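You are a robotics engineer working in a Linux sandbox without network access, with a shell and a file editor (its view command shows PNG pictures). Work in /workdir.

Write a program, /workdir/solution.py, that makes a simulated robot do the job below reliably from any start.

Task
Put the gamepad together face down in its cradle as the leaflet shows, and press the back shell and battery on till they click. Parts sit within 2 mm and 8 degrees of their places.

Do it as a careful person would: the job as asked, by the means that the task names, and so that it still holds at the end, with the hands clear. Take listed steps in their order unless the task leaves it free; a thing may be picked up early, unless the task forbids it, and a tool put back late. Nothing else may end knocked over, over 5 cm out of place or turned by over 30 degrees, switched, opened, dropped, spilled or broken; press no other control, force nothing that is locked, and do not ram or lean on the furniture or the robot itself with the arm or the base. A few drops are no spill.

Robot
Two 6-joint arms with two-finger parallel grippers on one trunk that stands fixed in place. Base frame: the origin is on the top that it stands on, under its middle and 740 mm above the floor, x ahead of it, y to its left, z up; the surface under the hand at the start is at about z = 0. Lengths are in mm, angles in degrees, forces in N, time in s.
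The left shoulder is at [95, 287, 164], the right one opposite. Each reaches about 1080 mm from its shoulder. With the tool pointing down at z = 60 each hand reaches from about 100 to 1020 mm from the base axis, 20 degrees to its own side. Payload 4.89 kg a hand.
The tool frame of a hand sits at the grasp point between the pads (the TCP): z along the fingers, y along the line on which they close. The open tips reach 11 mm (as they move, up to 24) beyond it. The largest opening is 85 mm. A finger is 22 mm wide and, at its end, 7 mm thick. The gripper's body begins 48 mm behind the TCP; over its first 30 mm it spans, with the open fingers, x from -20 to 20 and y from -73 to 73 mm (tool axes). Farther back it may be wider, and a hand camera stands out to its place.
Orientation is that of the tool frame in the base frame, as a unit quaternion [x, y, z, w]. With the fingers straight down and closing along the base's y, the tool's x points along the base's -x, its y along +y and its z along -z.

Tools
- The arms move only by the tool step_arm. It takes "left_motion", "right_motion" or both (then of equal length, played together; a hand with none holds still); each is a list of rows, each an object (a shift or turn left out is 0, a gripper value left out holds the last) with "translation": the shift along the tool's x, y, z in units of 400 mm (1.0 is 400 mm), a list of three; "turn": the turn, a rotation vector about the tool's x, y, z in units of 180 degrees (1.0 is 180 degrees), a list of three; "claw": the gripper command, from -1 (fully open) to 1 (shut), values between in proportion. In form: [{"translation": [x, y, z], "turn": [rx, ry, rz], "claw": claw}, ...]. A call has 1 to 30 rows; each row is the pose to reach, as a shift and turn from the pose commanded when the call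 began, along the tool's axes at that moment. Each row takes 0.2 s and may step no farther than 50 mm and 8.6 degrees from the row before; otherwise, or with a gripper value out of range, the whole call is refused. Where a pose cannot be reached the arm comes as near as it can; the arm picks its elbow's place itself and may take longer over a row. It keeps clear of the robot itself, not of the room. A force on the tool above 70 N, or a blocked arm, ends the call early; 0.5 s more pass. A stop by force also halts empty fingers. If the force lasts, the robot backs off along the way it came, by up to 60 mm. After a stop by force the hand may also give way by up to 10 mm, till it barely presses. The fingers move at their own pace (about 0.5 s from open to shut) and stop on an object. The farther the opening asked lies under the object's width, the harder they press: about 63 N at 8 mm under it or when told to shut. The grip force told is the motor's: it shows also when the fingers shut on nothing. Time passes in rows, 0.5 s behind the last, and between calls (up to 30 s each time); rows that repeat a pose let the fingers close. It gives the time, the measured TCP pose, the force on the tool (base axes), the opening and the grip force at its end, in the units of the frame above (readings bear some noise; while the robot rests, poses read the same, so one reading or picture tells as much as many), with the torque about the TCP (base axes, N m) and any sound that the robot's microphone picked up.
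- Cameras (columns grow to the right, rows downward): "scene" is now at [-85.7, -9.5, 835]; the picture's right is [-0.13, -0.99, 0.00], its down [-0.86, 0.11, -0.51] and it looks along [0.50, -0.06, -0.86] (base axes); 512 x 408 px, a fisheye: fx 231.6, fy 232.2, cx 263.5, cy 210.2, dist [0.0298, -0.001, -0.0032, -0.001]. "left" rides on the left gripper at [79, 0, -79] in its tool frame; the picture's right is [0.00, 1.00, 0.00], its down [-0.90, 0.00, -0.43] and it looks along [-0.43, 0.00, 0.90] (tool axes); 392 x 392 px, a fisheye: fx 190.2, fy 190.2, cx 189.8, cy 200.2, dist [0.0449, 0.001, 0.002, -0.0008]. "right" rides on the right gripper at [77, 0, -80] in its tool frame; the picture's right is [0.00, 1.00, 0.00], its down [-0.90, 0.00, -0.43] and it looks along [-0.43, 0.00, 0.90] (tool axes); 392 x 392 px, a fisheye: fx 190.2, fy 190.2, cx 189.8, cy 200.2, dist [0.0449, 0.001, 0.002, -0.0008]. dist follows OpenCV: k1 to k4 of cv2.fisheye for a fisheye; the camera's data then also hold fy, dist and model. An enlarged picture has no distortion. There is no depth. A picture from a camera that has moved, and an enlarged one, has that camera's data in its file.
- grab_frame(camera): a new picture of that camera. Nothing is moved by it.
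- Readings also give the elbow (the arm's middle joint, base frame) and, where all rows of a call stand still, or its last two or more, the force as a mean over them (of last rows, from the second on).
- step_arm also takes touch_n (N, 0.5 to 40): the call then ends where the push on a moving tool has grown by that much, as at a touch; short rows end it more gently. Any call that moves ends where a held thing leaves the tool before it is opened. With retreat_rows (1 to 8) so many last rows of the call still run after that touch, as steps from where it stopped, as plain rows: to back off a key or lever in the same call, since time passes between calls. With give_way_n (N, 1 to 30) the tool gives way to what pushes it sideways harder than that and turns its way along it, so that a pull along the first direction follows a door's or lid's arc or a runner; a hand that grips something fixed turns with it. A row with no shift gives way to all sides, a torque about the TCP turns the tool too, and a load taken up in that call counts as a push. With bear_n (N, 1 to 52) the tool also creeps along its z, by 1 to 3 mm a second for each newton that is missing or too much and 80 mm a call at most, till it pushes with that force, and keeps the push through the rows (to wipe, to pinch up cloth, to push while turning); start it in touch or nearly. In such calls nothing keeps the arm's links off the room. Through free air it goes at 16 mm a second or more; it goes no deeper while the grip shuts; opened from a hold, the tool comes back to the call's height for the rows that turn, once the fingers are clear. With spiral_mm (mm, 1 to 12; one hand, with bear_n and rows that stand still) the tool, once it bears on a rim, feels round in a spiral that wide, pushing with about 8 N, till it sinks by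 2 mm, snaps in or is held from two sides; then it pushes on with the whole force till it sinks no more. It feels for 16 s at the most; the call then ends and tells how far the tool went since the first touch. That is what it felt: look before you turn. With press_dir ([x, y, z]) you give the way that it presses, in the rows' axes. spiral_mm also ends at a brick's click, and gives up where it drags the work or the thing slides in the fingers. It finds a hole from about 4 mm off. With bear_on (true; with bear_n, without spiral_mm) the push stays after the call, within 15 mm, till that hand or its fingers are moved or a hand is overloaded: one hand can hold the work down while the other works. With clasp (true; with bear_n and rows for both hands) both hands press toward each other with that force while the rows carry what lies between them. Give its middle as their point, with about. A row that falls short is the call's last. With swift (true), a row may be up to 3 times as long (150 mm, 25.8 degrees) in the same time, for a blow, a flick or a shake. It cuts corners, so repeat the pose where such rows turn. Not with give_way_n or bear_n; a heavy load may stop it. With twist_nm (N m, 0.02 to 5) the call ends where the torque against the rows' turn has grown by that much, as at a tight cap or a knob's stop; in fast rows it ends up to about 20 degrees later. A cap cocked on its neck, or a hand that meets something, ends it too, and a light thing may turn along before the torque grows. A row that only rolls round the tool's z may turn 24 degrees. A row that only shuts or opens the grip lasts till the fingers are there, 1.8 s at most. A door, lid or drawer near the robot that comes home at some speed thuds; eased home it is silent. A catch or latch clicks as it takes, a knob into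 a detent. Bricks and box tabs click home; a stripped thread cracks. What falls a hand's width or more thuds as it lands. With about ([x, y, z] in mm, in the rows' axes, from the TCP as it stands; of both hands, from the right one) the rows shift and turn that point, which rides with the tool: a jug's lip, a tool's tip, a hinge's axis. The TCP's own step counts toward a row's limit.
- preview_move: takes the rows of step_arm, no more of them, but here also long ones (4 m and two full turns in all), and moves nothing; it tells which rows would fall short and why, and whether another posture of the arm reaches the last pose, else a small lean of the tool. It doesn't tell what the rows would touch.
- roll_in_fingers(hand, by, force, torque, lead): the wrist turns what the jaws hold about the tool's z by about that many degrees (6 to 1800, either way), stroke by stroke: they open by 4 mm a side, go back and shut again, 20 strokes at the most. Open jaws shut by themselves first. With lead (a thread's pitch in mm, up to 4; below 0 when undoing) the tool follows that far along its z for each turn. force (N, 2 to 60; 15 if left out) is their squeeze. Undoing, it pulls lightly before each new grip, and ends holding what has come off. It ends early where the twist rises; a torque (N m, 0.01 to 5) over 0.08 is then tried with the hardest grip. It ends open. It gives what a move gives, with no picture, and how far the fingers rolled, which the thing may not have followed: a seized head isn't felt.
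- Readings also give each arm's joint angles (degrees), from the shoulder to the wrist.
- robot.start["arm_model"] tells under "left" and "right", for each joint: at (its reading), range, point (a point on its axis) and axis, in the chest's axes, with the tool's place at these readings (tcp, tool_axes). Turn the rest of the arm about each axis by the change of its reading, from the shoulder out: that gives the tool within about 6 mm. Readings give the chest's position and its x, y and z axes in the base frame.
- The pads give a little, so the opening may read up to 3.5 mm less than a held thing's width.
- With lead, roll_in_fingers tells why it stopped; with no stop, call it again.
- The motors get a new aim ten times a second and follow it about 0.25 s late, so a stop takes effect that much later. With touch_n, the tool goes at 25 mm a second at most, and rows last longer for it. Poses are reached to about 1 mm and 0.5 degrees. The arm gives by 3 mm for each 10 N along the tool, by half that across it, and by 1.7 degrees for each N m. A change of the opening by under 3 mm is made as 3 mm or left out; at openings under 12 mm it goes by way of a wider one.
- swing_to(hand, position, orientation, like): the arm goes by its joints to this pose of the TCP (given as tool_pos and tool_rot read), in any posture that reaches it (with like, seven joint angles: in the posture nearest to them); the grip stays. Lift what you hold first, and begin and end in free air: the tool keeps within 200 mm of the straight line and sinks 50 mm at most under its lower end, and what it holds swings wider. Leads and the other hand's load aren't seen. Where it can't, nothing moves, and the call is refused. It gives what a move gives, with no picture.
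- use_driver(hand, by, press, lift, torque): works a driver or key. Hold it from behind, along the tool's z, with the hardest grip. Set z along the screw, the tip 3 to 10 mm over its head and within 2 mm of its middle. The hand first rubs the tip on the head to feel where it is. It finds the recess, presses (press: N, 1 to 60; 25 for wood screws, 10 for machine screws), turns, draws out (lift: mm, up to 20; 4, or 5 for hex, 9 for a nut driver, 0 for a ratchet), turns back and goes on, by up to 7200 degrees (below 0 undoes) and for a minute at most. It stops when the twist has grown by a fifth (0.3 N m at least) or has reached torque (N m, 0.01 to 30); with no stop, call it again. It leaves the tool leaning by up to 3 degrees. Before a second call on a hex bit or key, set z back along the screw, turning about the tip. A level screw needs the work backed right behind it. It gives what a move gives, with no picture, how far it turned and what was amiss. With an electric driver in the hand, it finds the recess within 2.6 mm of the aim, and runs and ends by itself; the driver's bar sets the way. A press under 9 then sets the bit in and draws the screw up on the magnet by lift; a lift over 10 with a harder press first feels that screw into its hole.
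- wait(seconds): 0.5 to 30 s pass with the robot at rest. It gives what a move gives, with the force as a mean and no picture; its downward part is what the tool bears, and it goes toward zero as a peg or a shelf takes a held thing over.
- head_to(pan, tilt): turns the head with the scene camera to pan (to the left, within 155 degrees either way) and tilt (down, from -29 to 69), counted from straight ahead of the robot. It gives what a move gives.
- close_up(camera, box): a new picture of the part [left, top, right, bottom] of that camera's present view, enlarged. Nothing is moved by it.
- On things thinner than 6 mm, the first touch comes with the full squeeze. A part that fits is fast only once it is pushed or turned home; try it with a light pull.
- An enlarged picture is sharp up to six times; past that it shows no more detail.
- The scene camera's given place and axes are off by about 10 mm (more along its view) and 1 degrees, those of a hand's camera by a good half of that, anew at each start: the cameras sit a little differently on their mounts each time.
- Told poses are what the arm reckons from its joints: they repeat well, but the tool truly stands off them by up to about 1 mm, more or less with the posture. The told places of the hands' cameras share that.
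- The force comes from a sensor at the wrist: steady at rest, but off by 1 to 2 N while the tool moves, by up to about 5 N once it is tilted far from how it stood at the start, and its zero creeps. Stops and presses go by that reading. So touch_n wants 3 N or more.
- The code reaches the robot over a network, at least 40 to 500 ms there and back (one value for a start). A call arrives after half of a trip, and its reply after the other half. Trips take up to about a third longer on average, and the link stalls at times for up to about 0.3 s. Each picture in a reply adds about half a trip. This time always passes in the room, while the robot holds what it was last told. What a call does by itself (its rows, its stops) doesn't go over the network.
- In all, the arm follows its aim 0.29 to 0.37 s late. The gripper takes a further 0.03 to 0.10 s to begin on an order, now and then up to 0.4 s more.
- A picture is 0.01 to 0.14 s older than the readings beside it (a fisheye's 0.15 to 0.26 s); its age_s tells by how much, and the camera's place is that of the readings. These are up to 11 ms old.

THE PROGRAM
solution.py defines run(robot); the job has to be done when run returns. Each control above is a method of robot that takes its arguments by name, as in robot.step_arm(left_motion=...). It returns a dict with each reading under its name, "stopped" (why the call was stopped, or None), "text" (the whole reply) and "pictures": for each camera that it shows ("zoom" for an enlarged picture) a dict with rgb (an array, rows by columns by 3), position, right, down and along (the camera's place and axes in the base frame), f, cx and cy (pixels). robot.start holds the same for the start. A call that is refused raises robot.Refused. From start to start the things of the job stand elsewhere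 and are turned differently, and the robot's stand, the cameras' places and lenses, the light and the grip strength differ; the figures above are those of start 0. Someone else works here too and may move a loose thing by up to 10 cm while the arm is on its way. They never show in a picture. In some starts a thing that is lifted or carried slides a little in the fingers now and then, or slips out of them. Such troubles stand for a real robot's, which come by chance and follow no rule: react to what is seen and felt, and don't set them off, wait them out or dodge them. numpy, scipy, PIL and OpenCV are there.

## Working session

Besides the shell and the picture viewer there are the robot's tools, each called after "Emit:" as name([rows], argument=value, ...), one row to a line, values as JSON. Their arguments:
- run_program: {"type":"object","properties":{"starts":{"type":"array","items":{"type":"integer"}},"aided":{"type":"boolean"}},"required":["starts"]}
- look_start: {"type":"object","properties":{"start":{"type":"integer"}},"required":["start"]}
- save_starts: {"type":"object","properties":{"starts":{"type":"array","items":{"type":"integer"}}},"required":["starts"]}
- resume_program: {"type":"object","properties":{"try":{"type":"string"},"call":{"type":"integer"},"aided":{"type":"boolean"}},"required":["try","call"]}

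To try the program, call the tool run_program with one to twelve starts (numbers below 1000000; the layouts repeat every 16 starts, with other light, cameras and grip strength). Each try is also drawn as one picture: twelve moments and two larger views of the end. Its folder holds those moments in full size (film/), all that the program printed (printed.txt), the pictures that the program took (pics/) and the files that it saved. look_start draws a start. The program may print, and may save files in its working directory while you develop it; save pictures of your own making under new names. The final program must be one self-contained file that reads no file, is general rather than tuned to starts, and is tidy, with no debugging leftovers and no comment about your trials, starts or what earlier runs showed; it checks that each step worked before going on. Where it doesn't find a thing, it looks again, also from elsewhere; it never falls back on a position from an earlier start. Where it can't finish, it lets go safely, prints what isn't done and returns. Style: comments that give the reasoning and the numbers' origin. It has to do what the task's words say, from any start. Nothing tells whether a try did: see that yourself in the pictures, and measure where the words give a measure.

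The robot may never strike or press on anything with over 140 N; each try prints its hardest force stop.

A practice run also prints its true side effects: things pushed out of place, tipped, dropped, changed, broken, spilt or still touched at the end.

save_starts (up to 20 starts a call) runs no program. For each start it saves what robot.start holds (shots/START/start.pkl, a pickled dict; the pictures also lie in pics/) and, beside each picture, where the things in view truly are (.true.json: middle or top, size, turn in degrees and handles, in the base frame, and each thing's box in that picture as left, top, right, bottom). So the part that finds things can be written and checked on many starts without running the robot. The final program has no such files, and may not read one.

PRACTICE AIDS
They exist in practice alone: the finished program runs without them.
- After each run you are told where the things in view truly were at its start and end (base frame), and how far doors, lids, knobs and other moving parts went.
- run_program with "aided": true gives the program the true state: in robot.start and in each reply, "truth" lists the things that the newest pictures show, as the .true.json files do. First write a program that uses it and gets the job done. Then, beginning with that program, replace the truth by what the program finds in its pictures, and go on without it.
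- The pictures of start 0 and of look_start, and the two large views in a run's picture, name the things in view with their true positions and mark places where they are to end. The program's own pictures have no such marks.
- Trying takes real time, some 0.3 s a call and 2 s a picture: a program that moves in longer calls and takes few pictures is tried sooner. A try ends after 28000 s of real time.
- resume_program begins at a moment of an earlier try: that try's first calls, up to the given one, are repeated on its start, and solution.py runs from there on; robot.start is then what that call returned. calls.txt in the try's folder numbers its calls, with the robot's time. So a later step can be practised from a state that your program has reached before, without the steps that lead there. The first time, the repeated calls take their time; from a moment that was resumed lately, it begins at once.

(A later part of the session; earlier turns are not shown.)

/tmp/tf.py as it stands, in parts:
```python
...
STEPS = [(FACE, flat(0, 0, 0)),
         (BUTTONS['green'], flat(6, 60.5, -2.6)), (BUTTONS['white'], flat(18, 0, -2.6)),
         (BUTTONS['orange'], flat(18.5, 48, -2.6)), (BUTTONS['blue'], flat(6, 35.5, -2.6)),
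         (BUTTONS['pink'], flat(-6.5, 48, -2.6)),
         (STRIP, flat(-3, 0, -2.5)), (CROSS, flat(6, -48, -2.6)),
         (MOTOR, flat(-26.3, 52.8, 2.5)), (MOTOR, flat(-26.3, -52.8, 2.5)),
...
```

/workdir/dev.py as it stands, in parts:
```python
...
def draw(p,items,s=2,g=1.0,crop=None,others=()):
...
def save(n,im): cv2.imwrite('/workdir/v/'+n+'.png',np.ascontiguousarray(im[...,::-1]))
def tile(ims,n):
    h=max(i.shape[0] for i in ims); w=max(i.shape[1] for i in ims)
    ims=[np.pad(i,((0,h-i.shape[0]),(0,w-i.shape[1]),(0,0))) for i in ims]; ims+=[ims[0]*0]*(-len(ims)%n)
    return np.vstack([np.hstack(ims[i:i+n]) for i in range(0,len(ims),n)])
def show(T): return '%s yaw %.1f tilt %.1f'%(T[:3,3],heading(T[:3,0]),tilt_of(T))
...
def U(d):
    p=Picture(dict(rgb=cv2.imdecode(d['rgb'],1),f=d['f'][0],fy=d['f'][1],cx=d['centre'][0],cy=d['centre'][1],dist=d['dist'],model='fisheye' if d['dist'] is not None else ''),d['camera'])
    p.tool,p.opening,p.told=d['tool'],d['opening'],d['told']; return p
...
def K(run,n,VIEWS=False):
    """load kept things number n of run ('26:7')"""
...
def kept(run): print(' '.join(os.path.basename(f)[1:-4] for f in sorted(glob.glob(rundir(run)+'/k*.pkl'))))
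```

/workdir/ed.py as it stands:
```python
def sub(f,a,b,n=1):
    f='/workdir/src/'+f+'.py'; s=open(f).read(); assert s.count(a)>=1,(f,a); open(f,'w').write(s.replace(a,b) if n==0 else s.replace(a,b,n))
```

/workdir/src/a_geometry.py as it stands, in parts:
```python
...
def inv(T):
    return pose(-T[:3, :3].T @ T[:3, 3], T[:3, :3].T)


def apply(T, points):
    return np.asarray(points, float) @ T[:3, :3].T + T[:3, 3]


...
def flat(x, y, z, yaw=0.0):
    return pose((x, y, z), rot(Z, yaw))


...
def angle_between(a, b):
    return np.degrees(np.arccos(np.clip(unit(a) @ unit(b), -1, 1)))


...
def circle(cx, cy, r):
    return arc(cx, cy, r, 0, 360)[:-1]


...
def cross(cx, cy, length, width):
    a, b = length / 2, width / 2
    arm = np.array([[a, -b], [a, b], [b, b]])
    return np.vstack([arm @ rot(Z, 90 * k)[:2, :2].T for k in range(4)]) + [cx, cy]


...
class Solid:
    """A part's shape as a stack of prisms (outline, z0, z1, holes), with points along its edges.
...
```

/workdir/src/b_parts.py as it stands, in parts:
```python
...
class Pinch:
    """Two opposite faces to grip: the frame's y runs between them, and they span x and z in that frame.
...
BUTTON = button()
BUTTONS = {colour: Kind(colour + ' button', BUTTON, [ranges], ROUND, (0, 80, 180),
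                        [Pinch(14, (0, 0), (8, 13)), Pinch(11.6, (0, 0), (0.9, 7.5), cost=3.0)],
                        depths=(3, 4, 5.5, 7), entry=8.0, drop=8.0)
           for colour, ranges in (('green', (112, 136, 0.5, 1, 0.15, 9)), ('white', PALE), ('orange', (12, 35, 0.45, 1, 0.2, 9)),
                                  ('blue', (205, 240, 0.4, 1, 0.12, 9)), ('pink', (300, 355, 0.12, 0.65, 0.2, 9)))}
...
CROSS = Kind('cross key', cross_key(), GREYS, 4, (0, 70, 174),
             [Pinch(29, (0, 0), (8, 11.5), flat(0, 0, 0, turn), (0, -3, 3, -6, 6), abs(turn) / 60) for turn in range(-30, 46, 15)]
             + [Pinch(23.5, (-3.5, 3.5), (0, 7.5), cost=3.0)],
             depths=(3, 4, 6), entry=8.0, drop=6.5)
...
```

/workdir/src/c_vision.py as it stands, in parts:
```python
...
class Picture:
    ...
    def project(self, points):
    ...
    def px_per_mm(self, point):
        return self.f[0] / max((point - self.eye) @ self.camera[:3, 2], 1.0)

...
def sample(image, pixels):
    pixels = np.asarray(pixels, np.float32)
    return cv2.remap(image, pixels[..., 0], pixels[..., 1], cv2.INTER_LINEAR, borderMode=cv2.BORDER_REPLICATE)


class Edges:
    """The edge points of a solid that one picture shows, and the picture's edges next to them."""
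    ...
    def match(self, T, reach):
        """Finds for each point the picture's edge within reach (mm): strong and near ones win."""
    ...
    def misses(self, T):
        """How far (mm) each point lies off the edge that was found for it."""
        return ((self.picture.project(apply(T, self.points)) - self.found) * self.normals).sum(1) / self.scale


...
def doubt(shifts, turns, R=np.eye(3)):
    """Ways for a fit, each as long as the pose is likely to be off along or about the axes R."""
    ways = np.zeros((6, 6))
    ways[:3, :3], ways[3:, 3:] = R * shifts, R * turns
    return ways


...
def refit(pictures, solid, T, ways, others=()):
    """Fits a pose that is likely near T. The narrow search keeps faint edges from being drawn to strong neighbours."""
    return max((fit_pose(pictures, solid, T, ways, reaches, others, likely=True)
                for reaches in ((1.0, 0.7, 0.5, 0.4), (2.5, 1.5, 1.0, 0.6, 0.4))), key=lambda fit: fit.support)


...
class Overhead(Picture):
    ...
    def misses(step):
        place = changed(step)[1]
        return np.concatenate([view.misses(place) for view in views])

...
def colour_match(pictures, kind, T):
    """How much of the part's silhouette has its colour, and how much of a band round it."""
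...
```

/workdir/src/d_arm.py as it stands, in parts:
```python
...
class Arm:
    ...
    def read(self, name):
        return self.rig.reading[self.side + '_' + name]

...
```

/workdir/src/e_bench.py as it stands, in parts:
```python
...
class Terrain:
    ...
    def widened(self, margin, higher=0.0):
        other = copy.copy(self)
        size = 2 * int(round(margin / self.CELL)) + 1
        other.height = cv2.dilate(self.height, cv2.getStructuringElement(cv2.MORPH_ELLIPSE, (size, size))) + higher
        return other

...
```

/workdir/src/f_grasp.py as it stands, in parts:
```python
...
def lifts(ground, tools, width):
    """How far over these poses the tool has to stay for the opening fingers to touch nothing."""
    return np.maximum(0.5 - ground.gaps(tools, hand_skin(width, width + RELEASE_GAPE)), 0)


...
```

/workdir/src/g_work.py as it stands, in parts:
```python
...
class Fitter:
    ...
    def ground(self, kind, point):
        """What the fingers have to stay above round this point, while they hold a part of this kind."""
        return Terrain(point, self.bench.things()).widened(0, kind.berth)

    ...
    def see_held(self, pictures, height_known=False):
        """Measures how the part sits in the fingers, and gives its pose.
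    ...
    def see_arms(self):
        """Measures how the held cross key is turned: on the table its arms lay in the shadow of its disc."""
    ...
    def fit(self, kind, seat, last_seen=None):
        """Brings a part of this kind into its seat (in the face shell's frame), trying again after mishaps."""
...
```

View /workdir/v/a.png

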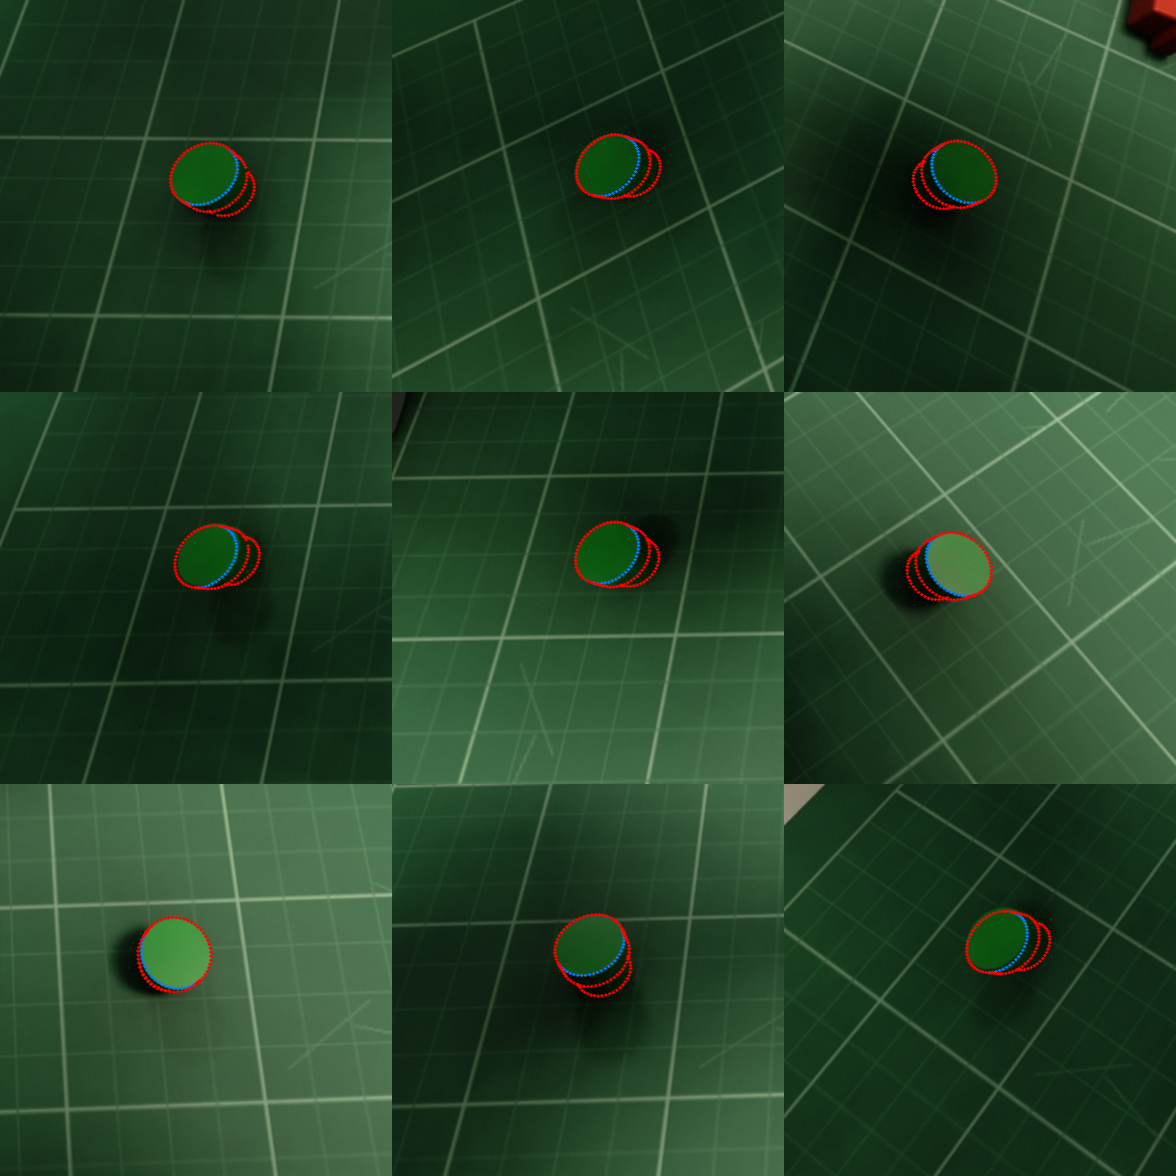

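```bash
cd /workdir && cat > e.py <<'EOF'
from ed import sub
sub('e_bench', """        if kind.solid is BUTTON and any(colour_match(pictures, other, fit.T)[0] > fit.inside for other in BUTTONS.values()):
""", """        if kind.solid is BUTTON and max(BUTTONS.values(), key=lambda other: colour_match(pictures, other, fit.T)[0]) is not kind:
""")
EOF
python3 e.py; for s in 30006 600010 2001 900014 1007 50008; do echo "== $s"; grep "=====\|END" runs/052_start$s/log.txt | awk '{t=$NF; if (n) printf "%s:%d ", n, t-p; n=$(NF-3)"_"$(NF-2); p=t} END {print ""}' | sed 's/=====_//g'; done; sed -n '/===== cross/,/===== motor/p' runs/052_start30006/log.txt | cut -c1-170
```

```text
== 30006
face_shell:505 green_button:404 white_button:239 orange_button:231 blue_button:63 pink_button:192 menu_strip:76 cross_key:499 motor:90 motor:59 shoulder_key:70 shoulder_key:88 contact_pad:57 contact_pad:59 circuit_board:73 back_shell:80 battery:91 
== 600010
face_shell:132 green_button:160 white_button:474 orange_button:86 blue_button:420 pink_button:183 menu_strip:236 cross_key:73 motor:84 motor:233 shoulder_key:61 shoulder_key:98 contact_pad:56 contact_pad:314 circuit_board:61 back_shell:73 battery:101 
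== 2001
face_shell:115 green_button:77 white_button:558 orange_button:90 blue_button:56 pink_button:53 menu_strip:834 cross_key:121 motor:80 motor:56 shoulder_key:53 shoulder_key:113 contact_pad:49 contact_pad:51 circuit_board:53 back_shell:83 battery:94 
== 900014
face_shell:94 green_button:367 white_button:579 orange_button:81 blue_button:332 pink_button:116 menu_strip:69 cross_key:123 motor:72 motor:55 shoulder_key:61 shoulder_key:60 contact_pad:53 contact_pad:49 circuit_board:78 back_shell:69 battery:104 
== 1007
face_shell:113 green_button:234 white_button:66 orange_button:95 blue_button:648 pink_button:168 menu_strip:88 cross_key:62 motor:61 motor:92 shoulder_key:66 shoulder_key:117 contact_pad:44 contact_pad:44 circuit_board:54 back_shell:58 battery:77 
== 50008
face_shell:101 green_button:170 white_button:388 orange_button:163 blue_button:209 pink_button:47 menu_strip:94 cross_key:140 motor:82 motor:51 shoulder_key:74 shoulder_key:104 contact_pad:57 contact_pad:58 circuit_board:65 back_shell:67 battery:81 
[3036] ===== cross key t 1773.0
[3097] examine cross key [  58. -111.    6.] -> [57.57, -110.6, -0.25] y59.4 t0.0 support 0.34 inside 0.95 score 0.69
[3097]   share 0.79 sunk 0.00
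[3106] chose False cost 4.9 w 29 lean 0/0 yaw 149/-90 refused 0 [-0.  -0.  23.2]
[3111] again [-0.39 -0.07  0.  ] turn 0.0 tilt 0.0 support 0.48 share 0.87 in 0.94
[3114] down [ 0.22  0.14 -0.32] 0.15 [-0.6  0.6  0.9] None
[3116] closed 28.8 18.2 [-0.6  1.   0.9]
[3119] held [-0.01  0.37 -0.03] [-0.1 -0.3 -0.1] support 0.43 share 0.82
[3120] arms 24.0 [(24.0, 6.0), (22.5, 5.6), (25.5, 3.8), (31.5, 3.6), (21.0, 3.3), (36.0, 3.2), (19.5, 3.1), (-36.0, 3.1)]
[3120] TROUBLE as the cross key is turned, the fingers would meet the pins round its seat
[3136] begin [-0.12 -0.02  0.  ] [-0.98  0.04 -0.  ] [-0.7  0.6  1. ]
[3142] lower to 0.0: [0.49 0.07 3.  ] [-0.1  0.3  0.6] stopped in row 12 (right hand): the force on the tool change
[3162] examine cross key [365. -35.  17.] -> [364.37, -35.73, 9.26] y59.9 t0.0 support 0.32 inside 0.97 score 0.68
[3162]   share 0.76 sunk 0.00
[3166] chose False cost 4.9 w 29 lean 0/0 yaw 0/-90 refused 0 [-0.  -0.  23.2]
[3170] again [ 0.43 -0.08  0.  ] turn 0.0 tilt 0.0 support 0.40 share 0.81 in 0.97
[3174] down [-0.3   0.22 -0.22] 0.16 [-0.8  0.3  0.9] None
[3177] closed 28.8 16.5 [-0.6  0.4  0.8]
[3182] held [ 0.12 -0.07  0.01] [ 0. -0. -0.] support 0.57 share 0.80
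[3182] arms -1.5 [(-1.5, 6.6), (1.5, 6.4), (0.0, 6.0), (3.0, 4.8), (-3.0, 4.5), (6.0, 3.5), (4.5, 3.2), (36.0, 3.2)]
[3182] TROUBLE as the cross key is turned, the fingers would meet the pins round its seat
[3196] begin [-0.06  0.01  0.2 ] [-0.36  1.26 -0.  ] [-0.4  0.4  0.4]
[3201] lower to 0.0: [0.04 0.21 3.3 ] [0.3 0.1 1.1] stopped in row 11 (right hand): the force on the tool change
[3223] examine cross key [364. -35.  17.] -> [363.92, -34.87, 9.56] y10.4 t0.0 support 0.31 inside 0.98 score 0.67
[3223]   share 0.77 sunk 0.00
[3229] chose False cost 4.9 w 29 lean 0/0 yaw 90/-90 refused 0 [ 0.  -0.  23.2]
[3233] again [-0.43  0.09  0.  ] turn 0.0 tilt 0.0 support 0.54 share 0.81 in 0.99
[3236] down [-0.08  0.4  -0.42] 0.26 [-0.7  0.5  1.5] None
[3240] closed 28.8 16.7 [-0.1  0.5  1.6]
[3247] held [-0.65  0.35 -0.09] [ 0.  -0.6 -0. ] support 0.60 share 0.88
[3247] arms 0.0 [(0.0, 6.2), (1.5, 6.1), (3.0, 5.8), (-1.5, 5.0), (4.5, 4.8), (6.0, 4.4), (-4.5, 3.9), (37.5, 3.6)]
[3261] held [-0.13 -0.37 -0.08] [-0.1 -0.1  0.4] support 0.55 share 0.83
[3261] gamepad [ 0.1  -0.19  0.04] [ 0.63  0.52 13.06] 0.25 support 0.58 0.49
[3269] begin [ 0.07 -0.06 -0.11] [0.4  0.28 0.11] [-0.3  0.5  1. ]
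[3273] lower to 4.8: [-0.23 -0.36  7.39] [-0.2  0.7  0.3] stopped in row 6 (right hand): the force on the tool changed
[3282] begin [ 0.04 -0.03 -0.3 ] [1.61 0.53 0.11] [0.  0.9 0.6]
[3287] lower to 4.8: [-0.06  0.17  7.79] [-0.4 -0.5  0.5] stopped in row 6 (right hand): the force on the tool changed
[3295] begin [-0.12  0.12 -0.2 ] [1.12 1.01 0.12] [-0.3  0.4  1. ]
[3298] lower to 4.8: [0.08 0.32 7.49] [0.5 0.6 0.4] stopped in row 5 (right hand): the force on the tool changed
[3323] begin [-0.06 -0.   -0.19] [-0.82 -0.61  0.11] [-0.1  0.5  0.7]
[3328] lower to 4.8: [0.1  0.16 7.7 ] [-0.4  0.2  0.6] stopped in row 7 (right hand): the force on the tool changed
[3335] begin [ 0.02 -0.03 -0.1 ] [ 0.07 -0.21  0.11] [-0.7  0.9  1.2]
[3339] lower to 4.8: [-0.08 -0.13  7.49] [-0.1 -0.4  0.3] stopped in row 5 (right hand): the force on the tool changed
[3348] held [-0.02 -0.25 -0.04] [ 0.  -0.7 -0.5] support 0.55 share 0.83
[3348] gamepad [ 0.12 -0.26  0.04] [ 0.63  0.56 13.04] 0.24 support 0.57 0.50
[3354] begin [-0.01  0.04  0.36] [-1.   -1.19  0.12] [-1.1  0.7  1.3]
[3358] lower to 5.2: [ 0.19 -0.06  7.36] [ 0.7 -0.2  0.2] stopped in row 7 (right hand): the force on the tool changed
[3366] begin [0.06 0.06 0.11] [0.95 0.76 0.06] [-0.5  0.9  1. ]
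[3372] lower to 5.2: [-0.38  0.02  7.57] [-0.3  0.   0.2] stopped in row 7 (right hand): the force on the tool changed
[3378] begin [0.11 0.1  0.01] [ 0.06  0.68 -0.02] [-0.6  0.8  0.8]
[3382] lower to 5.2: [0.21 0.3  7.06] [ 0.4 -0.1  0.6] stopped in row 6 (right hand): the force on the tool changed
[3392] begin [0.06 0.09 0.01] [ 0.63  0.76 -0.02] [-0.7  1.   1.3]
[3397] lower to 5.2: [-0.04  0.29  7.06] [0.2 0.2 0.2] stopped in row 6 (right hand): the force on the tool changed
[3406] begin [ 0.06 -0.02  0.11] [-0.91  0.19  0.13] [-0.9  0.2  1.1]
[3411] lower to 5.2: [ 0.16 -0.22  7.07] [0.3 0.3 0.3] stopped in row 7 (right hand): the force on the tool changed
[3420] held [ 0.14  0.21 -0.06] [ 0.1 -0.1 -0.4] support 0.54 share 0.80
[3420] gamepad [ 0.04 -0.05 -0.02] [ 0.62  0.55 13.03] 0.24 support 0.56 0.50
[3427] begin [-0.01 -0.01  0.4 ] [-1.04 -0.27 -0.13] [-1.   0.3  1.1]
[3430] lower to 5.1: [-0.11  0.27  7.5 ] [0.7 0.5 0.3] stopped in row 7 (right hand): the force on the tool changed
[3470] begin [0.08 0.07 0.  ] [-0.63  0.14  0.03] [-0.6  0.9  0.8]
[3486] lower to 5.1: [-0.16  0.02  7.49] [ 0.7 -0.2  0.6] stopped in row 7 (right hand): the force on the tool changed
[3510] begin [-0.12 -0.17 -0.3 ] [ 0.33 -0.68  0.02] [-0.3  0.2  1.1]
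[3532] lower to 5.1: [-0.22 -0.27  7.49] [0.1 0.5 0.2] stopped in row 7 (right hand): the force on the tool changed
[3543] begin [-0.    0.04  0.01] [ 1.39 -0.76  0.02] [-0.2  0.8  0.9]
[3551] lower to 5.1: [0.1  0.24 7.4 ] [ 0.  -0.5  0.5] stopped in row 5 (right hand): the force on the tool changed
[3563] begin [-0.09 -0.12 -0.19] [-1.36  0.87  0.04] [-0.8  0.3  0.9]
[3567] lower to 5.1: [ 0.37 -0.08  7.4 ] [1.  0.3 0.8] stopped in row 7 (right hand): the force on the tool changed
[3576] begin [ 0.23 -0.1   0.01] [-0.72 -1.08  0.02] [-0.5  1.2  0.3]
[3581] lower to 5.1: [ 0.15 -0.09  7.8 ] [ 0.5 -0.2  1. ] stopped in row 5 (right hand): the force on the tool changed
[3590] begin [-0.16  0.02 -0.68] [-2.17  0.87  0.04] [-1.1  0.7  0.8]
[3594] lower to 5.1: [-0.4  -0.03  7.32] [0.5 0.1 1.1] stopped in row 7 (right hand): the force on the tool changed
[3623] begin [-0.02  0.03 -0.49] [ 0.99  0.45 -0.13] [-0.5  0.6  0.6]
[3628] lower to 5.1: [-0.02  0.23  7.4 ] [-0.2  0.1  0.3] stopped in row 6 (right hand): the force on the tool changed
[3634] begin [ 0.05  0.15 -0.1 ] [-0.8  -0.19  0.03] [-0.1  0.5  1.2]
[3640] lower to 5.1: [0.25 0.25 7.2 ] [-0.5  0.5  0.5] stopped in row 8 (right hand): the force on the tool changed
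[3648] held [-0.75 -0.01 -0.08] [-0.1 -0.2 -0.1] support 0.52 share 0.78
[3648] gamepad [ 0.32 -0.23 -0.04] [ 0.43  0.41 13.06] 0.05 support 0.60 0.49
[3648] TROUBLE the cross key does not go in
[3669] begin [ 0.01  0.01 -0.01] [ 0.4  -0.41  0.01] [-0.7  0.7  1. ]
[3674] lower to 0.0: [0.01 0.41 2.59] [ 0.6 -0.1  0.3] stopped in row 11 (right hand): the force on the tool change
[3697] examine cross key [364. -35.  16.] -> [364.03, -36.77, 9.37] y1.9 t0.0 support 0.38 inside 0.98 score 0.72
[3697]   share 0.75 sunk 0.00
[3708] chose False cost 4.9 w 29 lean 0/0 yaw 90/90 refused 0 [-0.  -0.  23.2]
[3712] again [0.03 0.22 0.  ] turn 0.0 tilt 0.0 support 0.54 share 0.83 in 0.99
[3715] down [ 0.45 -0.04 -0.32] 0.30 [-0.3  0.7  1.3] None
[3717] closed 28.8 16.8 [-0.7  0.9  1.2]
[3722] held [-0.04  0.15 -0.01] [-0.  -0.2 -0.2] support 0.61 share 0.89
[3722] arms 1.5 [(1.5, 6.0), (0.0, 5.6), (3.0, 5.6), (-1.5, 4.5), (4.5, 4.0), (36.0, 3.3), (-3.0, 3.2), (6.0, 3.2)]
[3722] TROUBLE as the cross key is turned, the fingers would meet the pins round its seat
[3736] begin [ 0.17 -0.13 -0.1 ] [0.51 1.78 0.  ] [-0.4  0.2  1.2]
[3740] lower to 0.0: [-0.03 -0.03  3.6 ] [-0.2  0.3  0.4] stopped in row 11 (right hand): the force on the tool change
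[3762] examine cross key [364. -35.  17.] -> [364.12, -35.66, 9.61] y-0.0 t0.0 support 0.32 inside 0.97 score 0.66
[3762]   share 0.75 sunk 0.00
[3772] chose False cost 4.9 w 29 lean 0/0 yaw 90/90 refused 0 [ 0.   0.  23.2]
[3777] again [-0.23  0.46  0.  ] turn 0.0 tilt 0.0 support 0.54 share 0.81 in 0.99
[3780] down [-0.3  -0.01  0.38] 0.16 [-0.4  0.7  1.3] None
[3784] closed 28.8 17.6 [-0.7  0.5  1.5]
[3790] held [-0.05  0.18 -0.01] [-0.1 -0.2 -0.1] support 0.61 share 0.87
[3790] arms 0.0 [(0.0, 6.3), (-1.5, 6.0), (1.5, 5.2), (-3.0, 4.9), (3.0, 3.8), (-6.0, 3.4), (36.0, 3.3), (4.5, 3.3)]
[3799] held [0.05 0.17 0.02] [-0.1  0.3  0.1] support 0.62 share 0.88
[3799] gamepad [ 0.31  0.3  -0.34] [ 0.29  0.49 13.03] 0.02 support 0.59 0.38
[3807] begin [-0.03 -0.07 -0.11] [-0.01 -0.48  0.11] [-0.9  0.6  1.3]
[3809] lower to 5.7: [0.33 0.39 6.19] [ 0.8  0.  -0.1] None
[3815] gamepad [ 0.3   0.22 -0.21] [ 0.25  0.55 12.92] 0.03 support 0.54 0.38
[3815] CHECK cross key [0.15 0.01 0.05] [-0.1  0.1  0. ] support 0.71 share 0.95 raised 0.70
[3815] ===== motor t 2272.9
```

```bash
cd /workdir && for d in runs/041* runs/052*; do echo -n "$d: "; sed -n '/===== cross/,/===== motor/p' $d/log.txt | awk '/ arms /{printf " | arms %s", $(NF>0?3:3)} /lower to [^0]/{n++; printf " L"} /TROUBLE/{printf " T"} END{print ""}' | sed 's/L L L L L/5L/g'; done; python3 -c "
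exec(open('dev.py').read()); kept('52:30006')" | tr ' ' '\n' | grep arms | tr '\n' ' '
```

```text
runs/041_start16: 
runs/041_start17:  | arms arms 5L
runs/041_start18:  | arms arms L
runs/041_start19: 
runs/041_start20:  | arms 1.5 T | arms -1.5 L
runs/041_start22:  | arms arms L
runs/041_start23:  | arms arms T | arms arms T | arms 0.0 L
runs/041_start24: 
runs/041_start25:  | arms arms L L L L
runs/041_start26: 
runs/041_start28:  | arms -40.5 T | arms 1.5 L L L
runs/041_start29: 
runs/052_start1007:  | arms 0.0 L L L
runs/052_start1008:  | arms 19.5 T | arms 0.0 T | arms 0.0 5L
runs/052_start20003:  | arms -1.5 L
runs/052_start2001:  | arms 0.0 5L L L L
runs/052_start300004:  | arms 12.0 T | arms 0.0 L
runs/052_start30006:  | arms 24.0 T | arms -1.5 T | arms 0.0 5L 5L 5L L L L L T | arms 1.5 T | arms 0.0 L
runs/052_start4005: 
runs/052_start50008:  | arms 0.0 L | arms 9.0 L
runs/052_start600010:  | arms 0.0 L L
runs/052_start7003:  | arms -6.0 T | arms -1.5 L
runs/052_start80013:  | arms 18.0 T | arms 0.0 L L L L
runs/052_start900014:  | arms 12.0 T | arms -1.5 L L L
147_arms 151_arms 155_arms 163_arms 167_arms 
```

```bash
cd /workdir && cat > t54.py <<'EOF'
exec(open('dev.py').read())
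ims=[]
for n in (151,155,163,167):
    f,pic,tool=K('52:30006',n)
    held=f.held; solid=CROSS.solid
    T=refit([pic], solid, tool@held.T, doubt((1.0, 0.5, 0.2), (1.0, 2.0, 1.0), tool[:3, :3])).T
    b=f.bench; seat=STEPS[7][1]; place=b.shell@seat
    print(n, show(inv(tool)@T), pic.rgb.shape, pic.px_per_mm(T[:3,3]))
    terr=f.ground(CROSS,place[:3,3])
    for turn in (-3,-1.5,0,1.5,3):
        g=inv(inv(tool)@T@flat(0,0,0,turn))
        tools=np.array([place@S@g for S in CROSS.symmetries])
        print('  ',turn,lifts(terr.widened(.5),tools,29),lifts(terr.widened(0),tools,29))
    ims.append(draw(pic,[],1.5,g=2.2)); 
    ims.append(draw(pic,[(solid,T)],1.5,g=2.2))
save('a',tile(ims,2+2))
EOF
python3 t54.py
```

```text
Traceback (most recent call last):
  File "/workdir/t54.py", line 7, in <module>
    b=f.bench; seat=STEPS[7][1]; place=b.shell@seat
                    ^^^^^
NameError: name 'STEPS' is not defined
```

View /workdir/v/a.png

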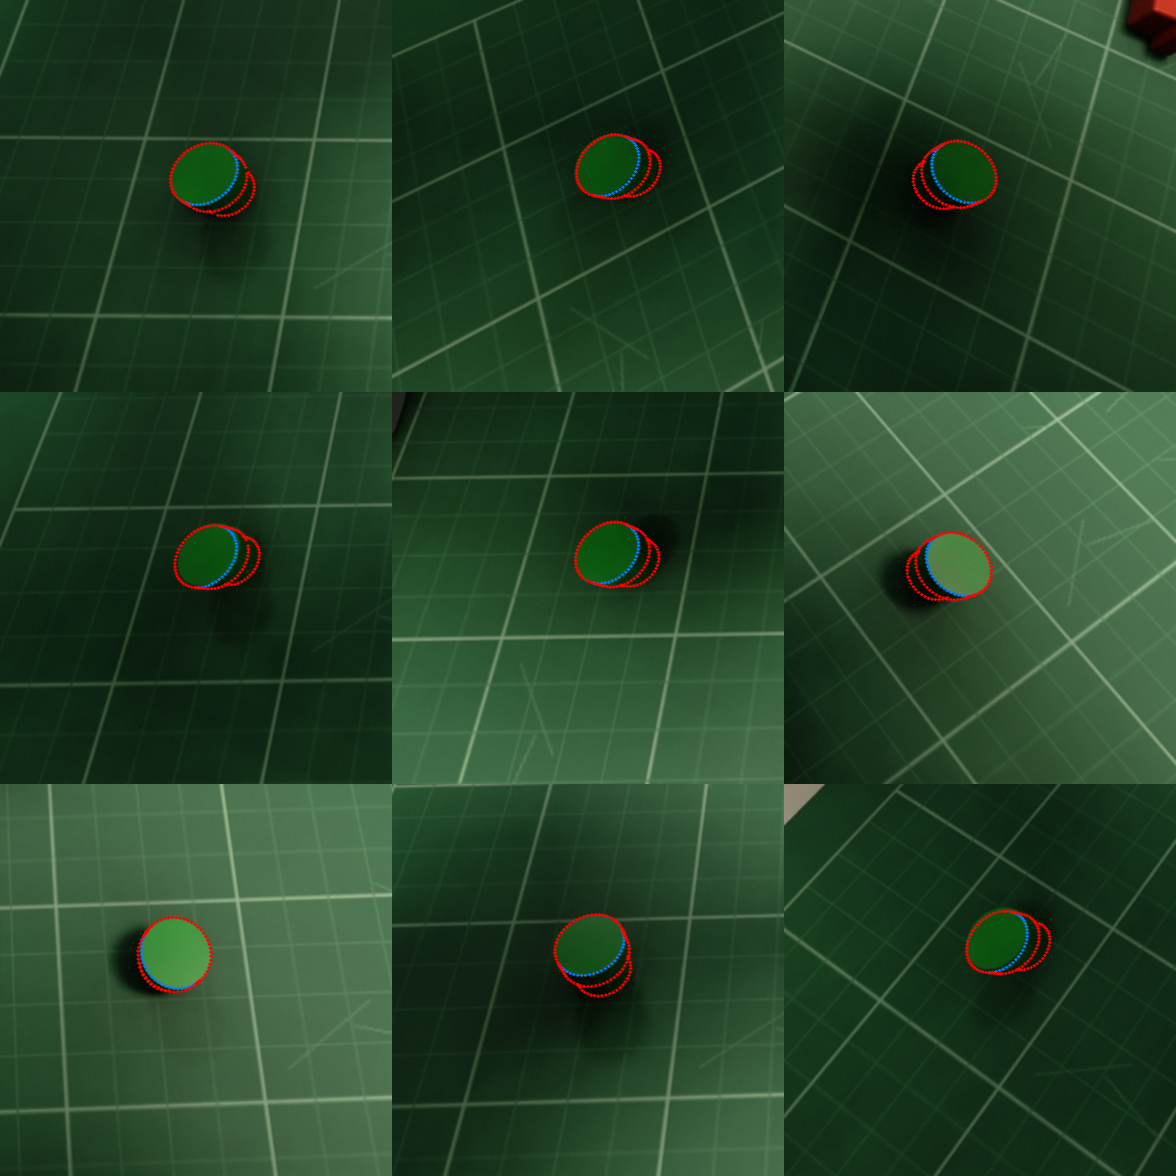

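```bash
cd /workdir && sed -i 's/seat=STEPS\[7\]\[1\]/seat=flat(6,-48,-2.6)/; s/,1.5,g=2.2/,1,g=2.2/g' t54.py && python3 t54.py && echo ok
```

```text
151 [ 0.36 -0.07 30.02] yaw 180.0 tilt 179.9 (392, 392, 3) 7.939074154443719
   -3 [11.69 11.69 11.69 11.69] [ 5.17  4.92 10.93  4.92]
   -1.5 [10.86 11.69 11.69  9.69] [ 5.17  4.92 10.92  4.92]
   0 [10.86  4.92 10.92  4.92] [ 5.17  4.92 10.92  4.92]
   1.5 [10.86  7.74 10.92  5.22] [10.86  4.91 10.92  4.92]
   3 [11.74 11.74 11.73 11.74] [10.86  4.91 10.92  4.91]
155 [-0.6   0.35 30.22] yaw -90.1 tilt 179.5 (392, 392, 3) 7.889755241334812
   -3 [11.41 11.41 11.4  11.41] [11.41 11.41  4.72 11.4 ]
   -1.5 [11.41 11.41 11.4  11.4 ] [ 4.74  5.02  4.72 10.74]
   0 [ 5.06 10.7   5.02 10.74] [ 4.74  5.01  4.72 10.74]
   1.5 [11.37 11.37 11.37 11.37] [ 4.74  5.01  4.72 10.74]
   3 [11.37 11.37 11.37 11.37] [11.37 11.37 11.37 11.37]
163 [-0.43  0.15 30.09] yaw -90.0 tilt 179.9 (392, 392, 3) 7.888588126400138
   -3 [11.6 11.6 11.6 11.6] [ 4.81  5.12  4.82 10.79]
   -1.5 [11.6 11.6 11.6 11.6] [ 4.81  5.12  4.82 10.8 ]
   0 [ 4.81 10.8   4.82 10.81] [ 4.81  5.12  4.82 10.81]
   1.5 [11.6 11.6 11.6 11.6] [ 4.81 10.8   4.82 10.81]
   3 [11.6 11.6 11.6 11.6] [ 4.81 10.8   4.82 10.81]
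167 [ 0.15  0.19 29.39] yaw -90.1 tilt 179.7 (392, 392, 3) 7.826043882145504
   -3 [12.35 12.35 12.35 12.35] [ 5.54  5.85  5.56 11.48]
   -1.5 [ 5.54 11.53  5.56 11.51] [ 5.54  5.84  5.55 11.5 ]
   0 [ 5.54 11.52  5.55 11.53] [ 5.53  5.84  5.55 11.53]
   1.5 [ 5.84 11.52  5.83 11.53] [ 5.53 11.5   5.55 11.53]
   3 [12.4  12.4  12.4  11.53] [ 5.84 11.51  5.55 11.53]
ok
```

View /workdir/v/a.png

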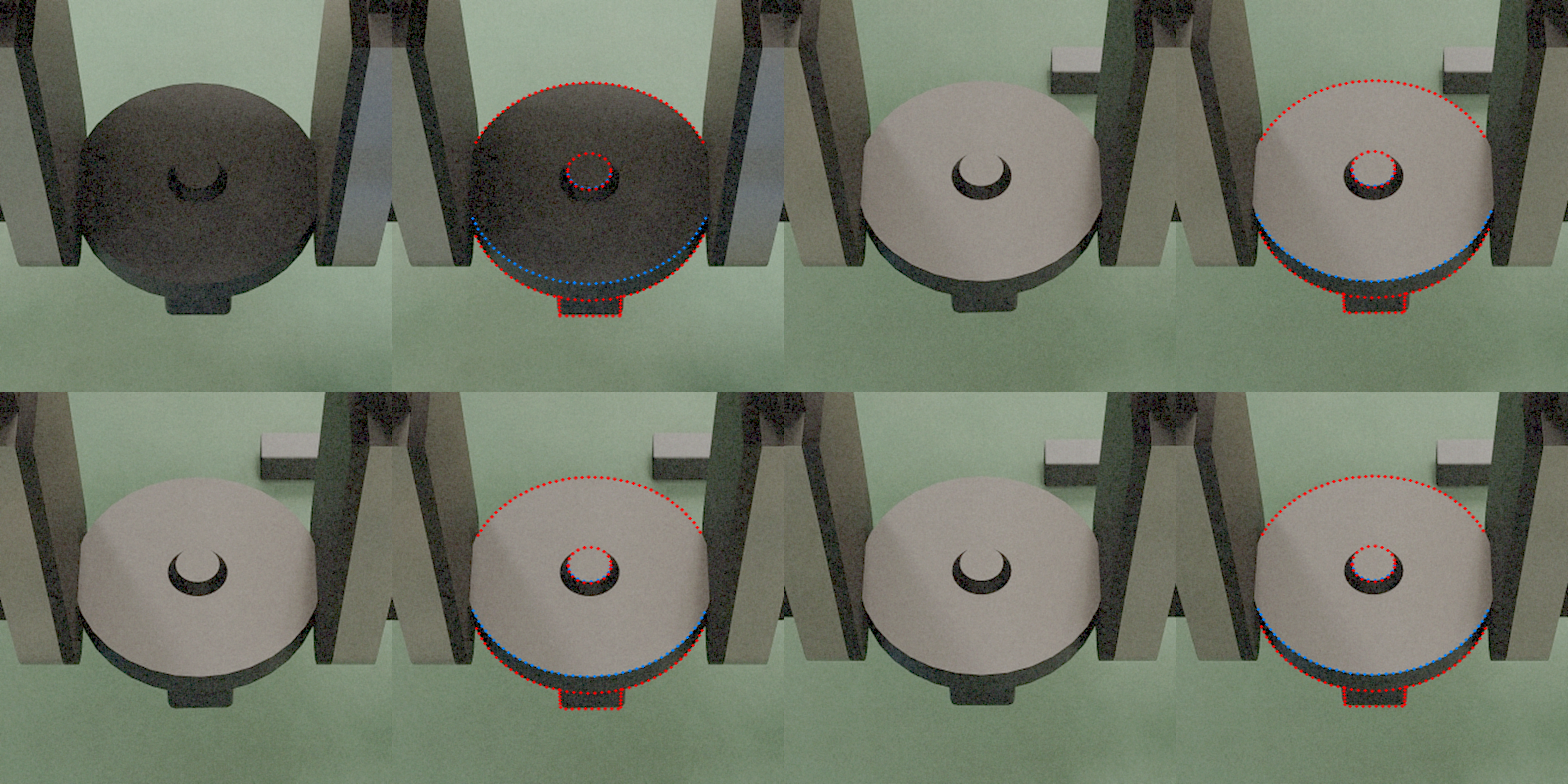

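```bash
cd /workdir && cat > t55.py <<'EOF'
exec(open('dev.py').read())
for d in sorted(glob.glob('runs/052_*')):
  for fn in sorted(glob.glob(d+'/k*_arms.pkl')):
    n=int(os.path.basename(fn)[1:4]); st=d.split('start')[1]
    f,pic,tool=K('52:'+st,n)
    held=f.held; solid=CROSS.solid
    T=refit([pic], solid, tool@held.T, doubt((1.0, 0.5, 0.2), (1.0, 2.0, 1.0), tool[:3, :3])).T
    T=max((T@S for S in CROSS.symmetries), key=lambda U: U[:3,0]@tool[:3,0])
    ys=np.arange(-7,7,.05)
    pts=np.array([[[11.75,y,z] for y in ys] for z in (1.2,1.6,2.0)])
    prof=np.mean([sample(pic.rgb.astype(np.float32),pic.project(apply(T,p))[None])[0] for p in pts],0)
    g=np.linalg.norm(cv2.GaussianBlur(np.gradient(prof,axis=0),(1,9),0),axis=1)
    l=ys[ys<0][np.argmax(g[ys<0])]; r=ys[ys>0][np.argmax(g[ys>0])]
    zs=np.arange(-2,2,.05)
    pts=np.array([[[11.75,y+(l+r)/2,z] for z in zs] for y in (-2,-1,0,1,2)])
    prof=np.mean([sample(pic.rgb.astype(np.float32),pic.project(apply(T,p))[None])[0] for p in pts],0)
    g=np.linalg.norm(cv2.GaussianBlur(np.gradient(prof,axis=0),(1,9),0),axis=1)
    print(st,n,'edges %.2f %.2f width %.2f turn %.1f bottom %.2f'%(l,r,r-l,np.degrees((l+r)/2/11.75),zs[np.argmax(g)]), 'yaw in tool %.0f'%angle_between(T[:3,0],tool[:3,0]))
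EOF
python3 t55.py; grep -h " arms " runs/052_start1008/log.txt runs/052_start2001/log.txt | cut -c1-130
```

```text
1007 95 edges -3.85 4.15 width 8.00 turn 0.7 bottom 0.30 yaw in tool 30
1008 59 edges -4.35 0.45 width 4.80 turn -9.5 bottom -0.25 yaw in tool 0
1008 63 edges -3.65 4.25 width 7.90 turn 1.5 bottom 0.10 yaw in tool 1
1008 67 edges -3.65 4.15 width 7.80 turn 1.2 bottom 0.20 yaw in tool 0
20003 81 edges -4.05 3.65 width 7.70 turn -1.0 bottom 0.30 yaw in tool 0
2001 98 edges -4.20 3.65 width 7.85 turn -1.3 bottom 0.25 yaw in tool 33
300004 51 edges -1.60 4.70 width 6.30 turn 7.6 bottom 0.05 yaw in tool 0
300004 55 edges -3.95 3.80 width 7.75 turn -0.4 bottom 0.35 yaw in tool 0
30006 147 edges -3.10 1.00 width 4.10 turn -5.1 bottom -1.80 yaw in tool 0
30006 151 edges -3.85 3.95 width 7.80 turn 0.2 bottom 0.25 yaw in tool 0
30006 155 edges -3.65 4.20 width 7.85 turn 1.3 bottom 0.15 yaw in tool 1
30006 163 edges -3.65 4.15 width 7.80 turn 1.2 bottom 0.20 yaw in tool 0
30006 167 edges -3.90 3.85 width 7.75 turn -0.1 bottom 0.20 yaw in tool 0
50008 68 edges -3.65 3.90 width 7.55 turn 0.6 bottom 0.30 yaw in tool 0
50008 76 edges -2.10 5.60 width 7.70 turn 8.5 bottom 0.50 yaw in tool 16
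600010 83 edges -3.75 3.95 width 7.70 turn 0.5 bottom 0.30 yaw in tool 0
7003 53 edges -4.80 2.60 width 7.40 turn -5.4 bottom 0.55 yaw in tool 1
7003 57 edges -4.00 3.55 width 7.55 turn -1.1 bottom 0.55 yaw in tool 1
80013 71 edges -0.35 3.85 width 4.20 turn 8.5 bottom 0.65 yaw in tool 0
80013 75 edges -3.75 4.10 width 7.85 turn 0.9 bottom 0.10 yaw in tool 1
900014 97 edges -1.75 5.45 width 7.20 turn 9.0 bottom 0.95 yaw in tool 1
900014 101 edges -4.00 3.75 width 7.75 turn -0.6 bottom 0.25 yaw in tool 0
[1590] arms 19.5 [(19.5, 7.4), (21.0, 7.4), (22.5, 5.4), (28.5, 4.2), (-40.5, 4.0), (31.5, 3.9), (33.0, 3.8), (24.0, 3.7)]
[1646] arms 0.0 [(0.0, 6.4), (3.0, 6.2), (1.5, 6.0), (-1.5, 4.6), (4.5, 4.5), (6.0, 3.7), (-34.5, 3.6), (7.5, 3.6)]
[1692] arms 0.0 [(0.0, 6.4), (1.5, 5.9), (3.0, 5.2), (-1.5, 4.6), (4.5, 3.8), (6.0, 3.7), (9.0, 3.4), (10.5, 3.4)]
[3575] arms 0.0 [(0.0, 24.8), (-1.5, 20.6), (1.5, 19.7), (-3.0, 14.3), (3.0, 13.8), (4.5, 10.9), (-4.5, 10.4), (6.0, 8.9)]
```

```bash
cd /workdir && cat > e.py <<'EOF'
from ed import sub
sub('b_parts', """    return Solid([(cross(0, 0, 23.5, 7.3), 0, 8), (circle(0, 0, 14.5), 8, 11.5), (circle(0, 0, 2.5), 12.6, 12.9)], 0.8)
""", """    return Solid([(cross(0, 0, 22.6, 6.6), 0, 0.6), (cross(0, 0, 24, 7.9), 0.6, 8), (circle(0, 0, 14.5), 8, 11.5),
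                  (circle(0, 0, 2.5), 12.6, 12.9)], 0.8)
""")
sub('b_parts', "Pinch(23.5, (-3.5, 3.5), (0, 7.5), cost=3.0)", "Pinch(24, (-3.5, 3.5), (0.6, 7.5), cost=3.0)")
sub('g_work', """        T, scores = self.see_held([picture]), {}
        for turn in np.arange(-45, 45, 1.5):
            turned = T @ flat(0, 0, 0, turn)
            edges = Edges(picture, solid, turned, keep=solid.points[:, 2] < 7.5)
            if len(edges) >= 3:
                edges.match(turned, 0.5)
                scores[turn] = edges.weights @ (np.exp(-(edges.misses(turned) / 0.35) ** 2) - 0.3)
        turn = max(scores, key=scores.get, default=0.0)
        note('arms', turn, [(float(t), round(float(scores[t]), 1)) for t in sorted(scores, key=scores.get)[::-1][:8]])
        self.held.T = self.held.T @ flat(0, 0, 0, turn)
""", """        T, turns = self.see_held([picture]), np.arange(-45, 45, 0.5)
        scores = np.zeros(len(turns))
        for k, turned in enumerate(T @ flat(0, 0, 0, turn) for turn in turns):
            edges = Edges(picture, solid, turned, keep=solid.points[:, 2] < 7.5)
            if len(edges) >= 3:
                edges.match(turned, 0.5)
                scores[k] = edges.weights @ (np.exp(-(edges.misses(turned) / 0.35) ** 2) - 0.3)
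        turn = turns[np.argmax(scores + np.roll(scores, 1) + np.roll(scores, -1))]
        note('arms', turn, [(float(turns[k]), round(float(scores[k]), 1)) for k in np.argsort(-scores)[:8]])
        self.held.T = self.held.T @ flat(0, 0, 0, turn)
""")
EOF
python3 e.py; cat > t56.py <<'EOF'
exec(open('dev.py').read())
def note(*a):
    if a[0]=='arms': print('   ',*a)
def keep(*a): pass
class A: pass
for d in sorted(glob.glob('runs/052_*')):
  for fn in sorted(glob.glob(d+'/k*_arms.pkl')):
    n=int(os.path.basename(fn)[1:4]); st=d.split('start')[1]
    f,pic,tool=K('52:'+st,n)
    a=A(); a.pose=tool; a.zoom=lambda *x: pic; f.arm=a
    print(st,n,end=''); t=time.time(); f.see_arms()
print(time.time()-t)
EOF
python3 t56.py | cut -c1-150
```

```text
1007 95    arms 0.0 [(0.0, 29.5), (0.5, 29.2), (-0.5, 27.8), (1.0, 27.8), (-1.0, 26.3), (-1.5, 24.7), (1.5, 24.5), (2.0, 23.0)]
1008 59    arms 21.0 [(21.0, 11.3), (21.5, 11.2), (20.5, 10.9), (22.0, 10.7), (20.0, 10.0), (22.5, 9.8), (19.5, 9.0), (23.0, 8.7)]
1008 63    arms 0.5 [(0.5, 10.5), (0.0, 10.4), (1.0, 10.1), (-0.5, 9.0), (1.5, 9.0), (-1.0, 7.4), (2.0, 7.4), (4.0, 6.4)]
1008 67    arms 0.5 [(0.5, 10.9), (1.0, 10.4), (0.0, 10.3), (1.5, 9.6), (-0.5, 9.5), (2.0, 8.3), (-1.0, 8.2), (2.5, 7.0)]
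20003 81    arms -1.0 [(-1.0, 6.6), (-1.5, 6.3), (-0.5, 6.0), (0.0, 5.7), (-2.0, 5.4), (0.5, 4.9), (-2.5, 4.9), (-3.0, 4.0)]
2001 98    arms 0.0 [(0.0, 36.1), (-0.5, 36.0), (0.5, 35.5), (-1.0, 34.7), (1.0, 34.7), (-1.5, 33.3), (1.5, 32.3), (2.0, 30.3)]
300004 51    arms 11.0 [(11.0, 9.1), (10.5, 8.9), (11.5, 8.9), (12.0, 8.3), (10.0, 8.2), (12.5, 7.4), (9.5, 7.1), (9.0, 6.5)]
300004 55    arms 0.0 [(0.0, 9.6), (-0.5, 9.2), (0.5, 8.9), (-1.0, 8.2), (1.0, 7.9), (-1.5, 7.0), (1.5, 6.7), (-2.0, 6.0)]
30006 147    arms 24.0 [(23.5, 6.6), (24.0, 6.4), (24.5, 6.4), (23.0, 5.8), (25.0, 5.8), (22.5, 5.5), (25.5, 5.0), (21.5, 4.9)]
30006 151    arms 0.5 [(0.5, 11.3), (0.0, 11.2), (1.0, 10.5), (-0.5, 10.5), (-1.0, 9.7), (1.5, 8.9), (2.0, 7.5), (-1.5, 7.5)]
30006 155    arms 0.5 [(0.5, 10.8), (0.0, 10.2), (1.0, 10.1), (1.5, 8.8), (-0.5, 8.5), (2.0, 7.1), (-1.0, 6.8), (4.0, 6.1)]
30006 163    arms 1.0 [(1.0, 11.0), (0.5, 10.8), (1.5, 9.8), (0.0, 9.7), (-0.5, 8.9), (2.0, 8.2), (-1.0, 7.3), (2.5, 6.8)]
30006 167    arms 0.0 [(0.0, 10.9), (-0.5, 10.6), (0.5, 10.5), (1.0, 9.6), (-1.0, 9.2), (1.5, 7.9), (-1.5, 7.6), (2.0, 6.5)]
50008 68    arms 0.0 [(0.5, 5.1), (0.0, 5.1), (1.5, 4.8), (2.0, 4.8), (-0.5, 4.6), (1.0, 4.4), (2.5, 4.4), (-1.0, 4.0)]
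50008 76    arms 9.5 [(9.5, 19.8), (10.0, 19.3), (9.0, 19.1), (10.5, 18.9), (11.0, 17.5), (8.5, 16.8), (12.0, 16.5), (11.5, 16.0)]
600010 83    arms 0.5 [(0.5, 11.0), (0.0, 10.9), (1.0, 10.2), (-0.5, 10.1), (1.5, 9.0), (-1.0, 9.0), (-1.5, 7.8), (2.0, 7.7)]
7003 53    arms -5.0 [(-5.5, 8.2), (-5.0, 8.0), (-4.5, 7.1), (-4.0, 6.5), (-3.5, 6.4), (-3.0, 5.6), (-2.5, 5.2), (-1.5, 4.9)]
7003 57    arms -1.0 [(-1.0, 8.9), (-1.5, 8.7), (-0.5, 8.6), (-2.0, 8.2), (0.0, 8.1), (-2.5, 7.4), (0.5, 7.2), (-3.0, 6.6)]
80013 71    arms 18.0 [(18.5, 9.2), (17.5, 9.2), (18.0, 9.1), (17.0, 9.0), (16.5, 8.3), (19.0, 8.0), (19.5, 7.4), (16.0, 7.2)]
80013 75    arms 0.0 [(0.0, 10.3), (0.5, 9.7), (-0.5, 8.9), (1.0, 8.4), (-1.0, 7.4), (1.5, 7.0), (-1.5, 5.9), (2.0, 5.6)]
900014 97    arms 10.5 [(10.5, 8.2), (11.0, 8.0), (10.0, 7.4), (11.5, 7.2), (9.5, 6.5), (12.0, 6.4), (9.0, 5.3), (12.5, 5.3)]
900014 101    arms 0.0 [(0.0, 8.0), (-0.5, 7.6), (0.5, 7.5), (-1.0, 6.7), (1.0, 6.3), (-1.5, 5.5), (1.5, 4.9), (-2.0, 4.4)]
0.4546394348144531
```

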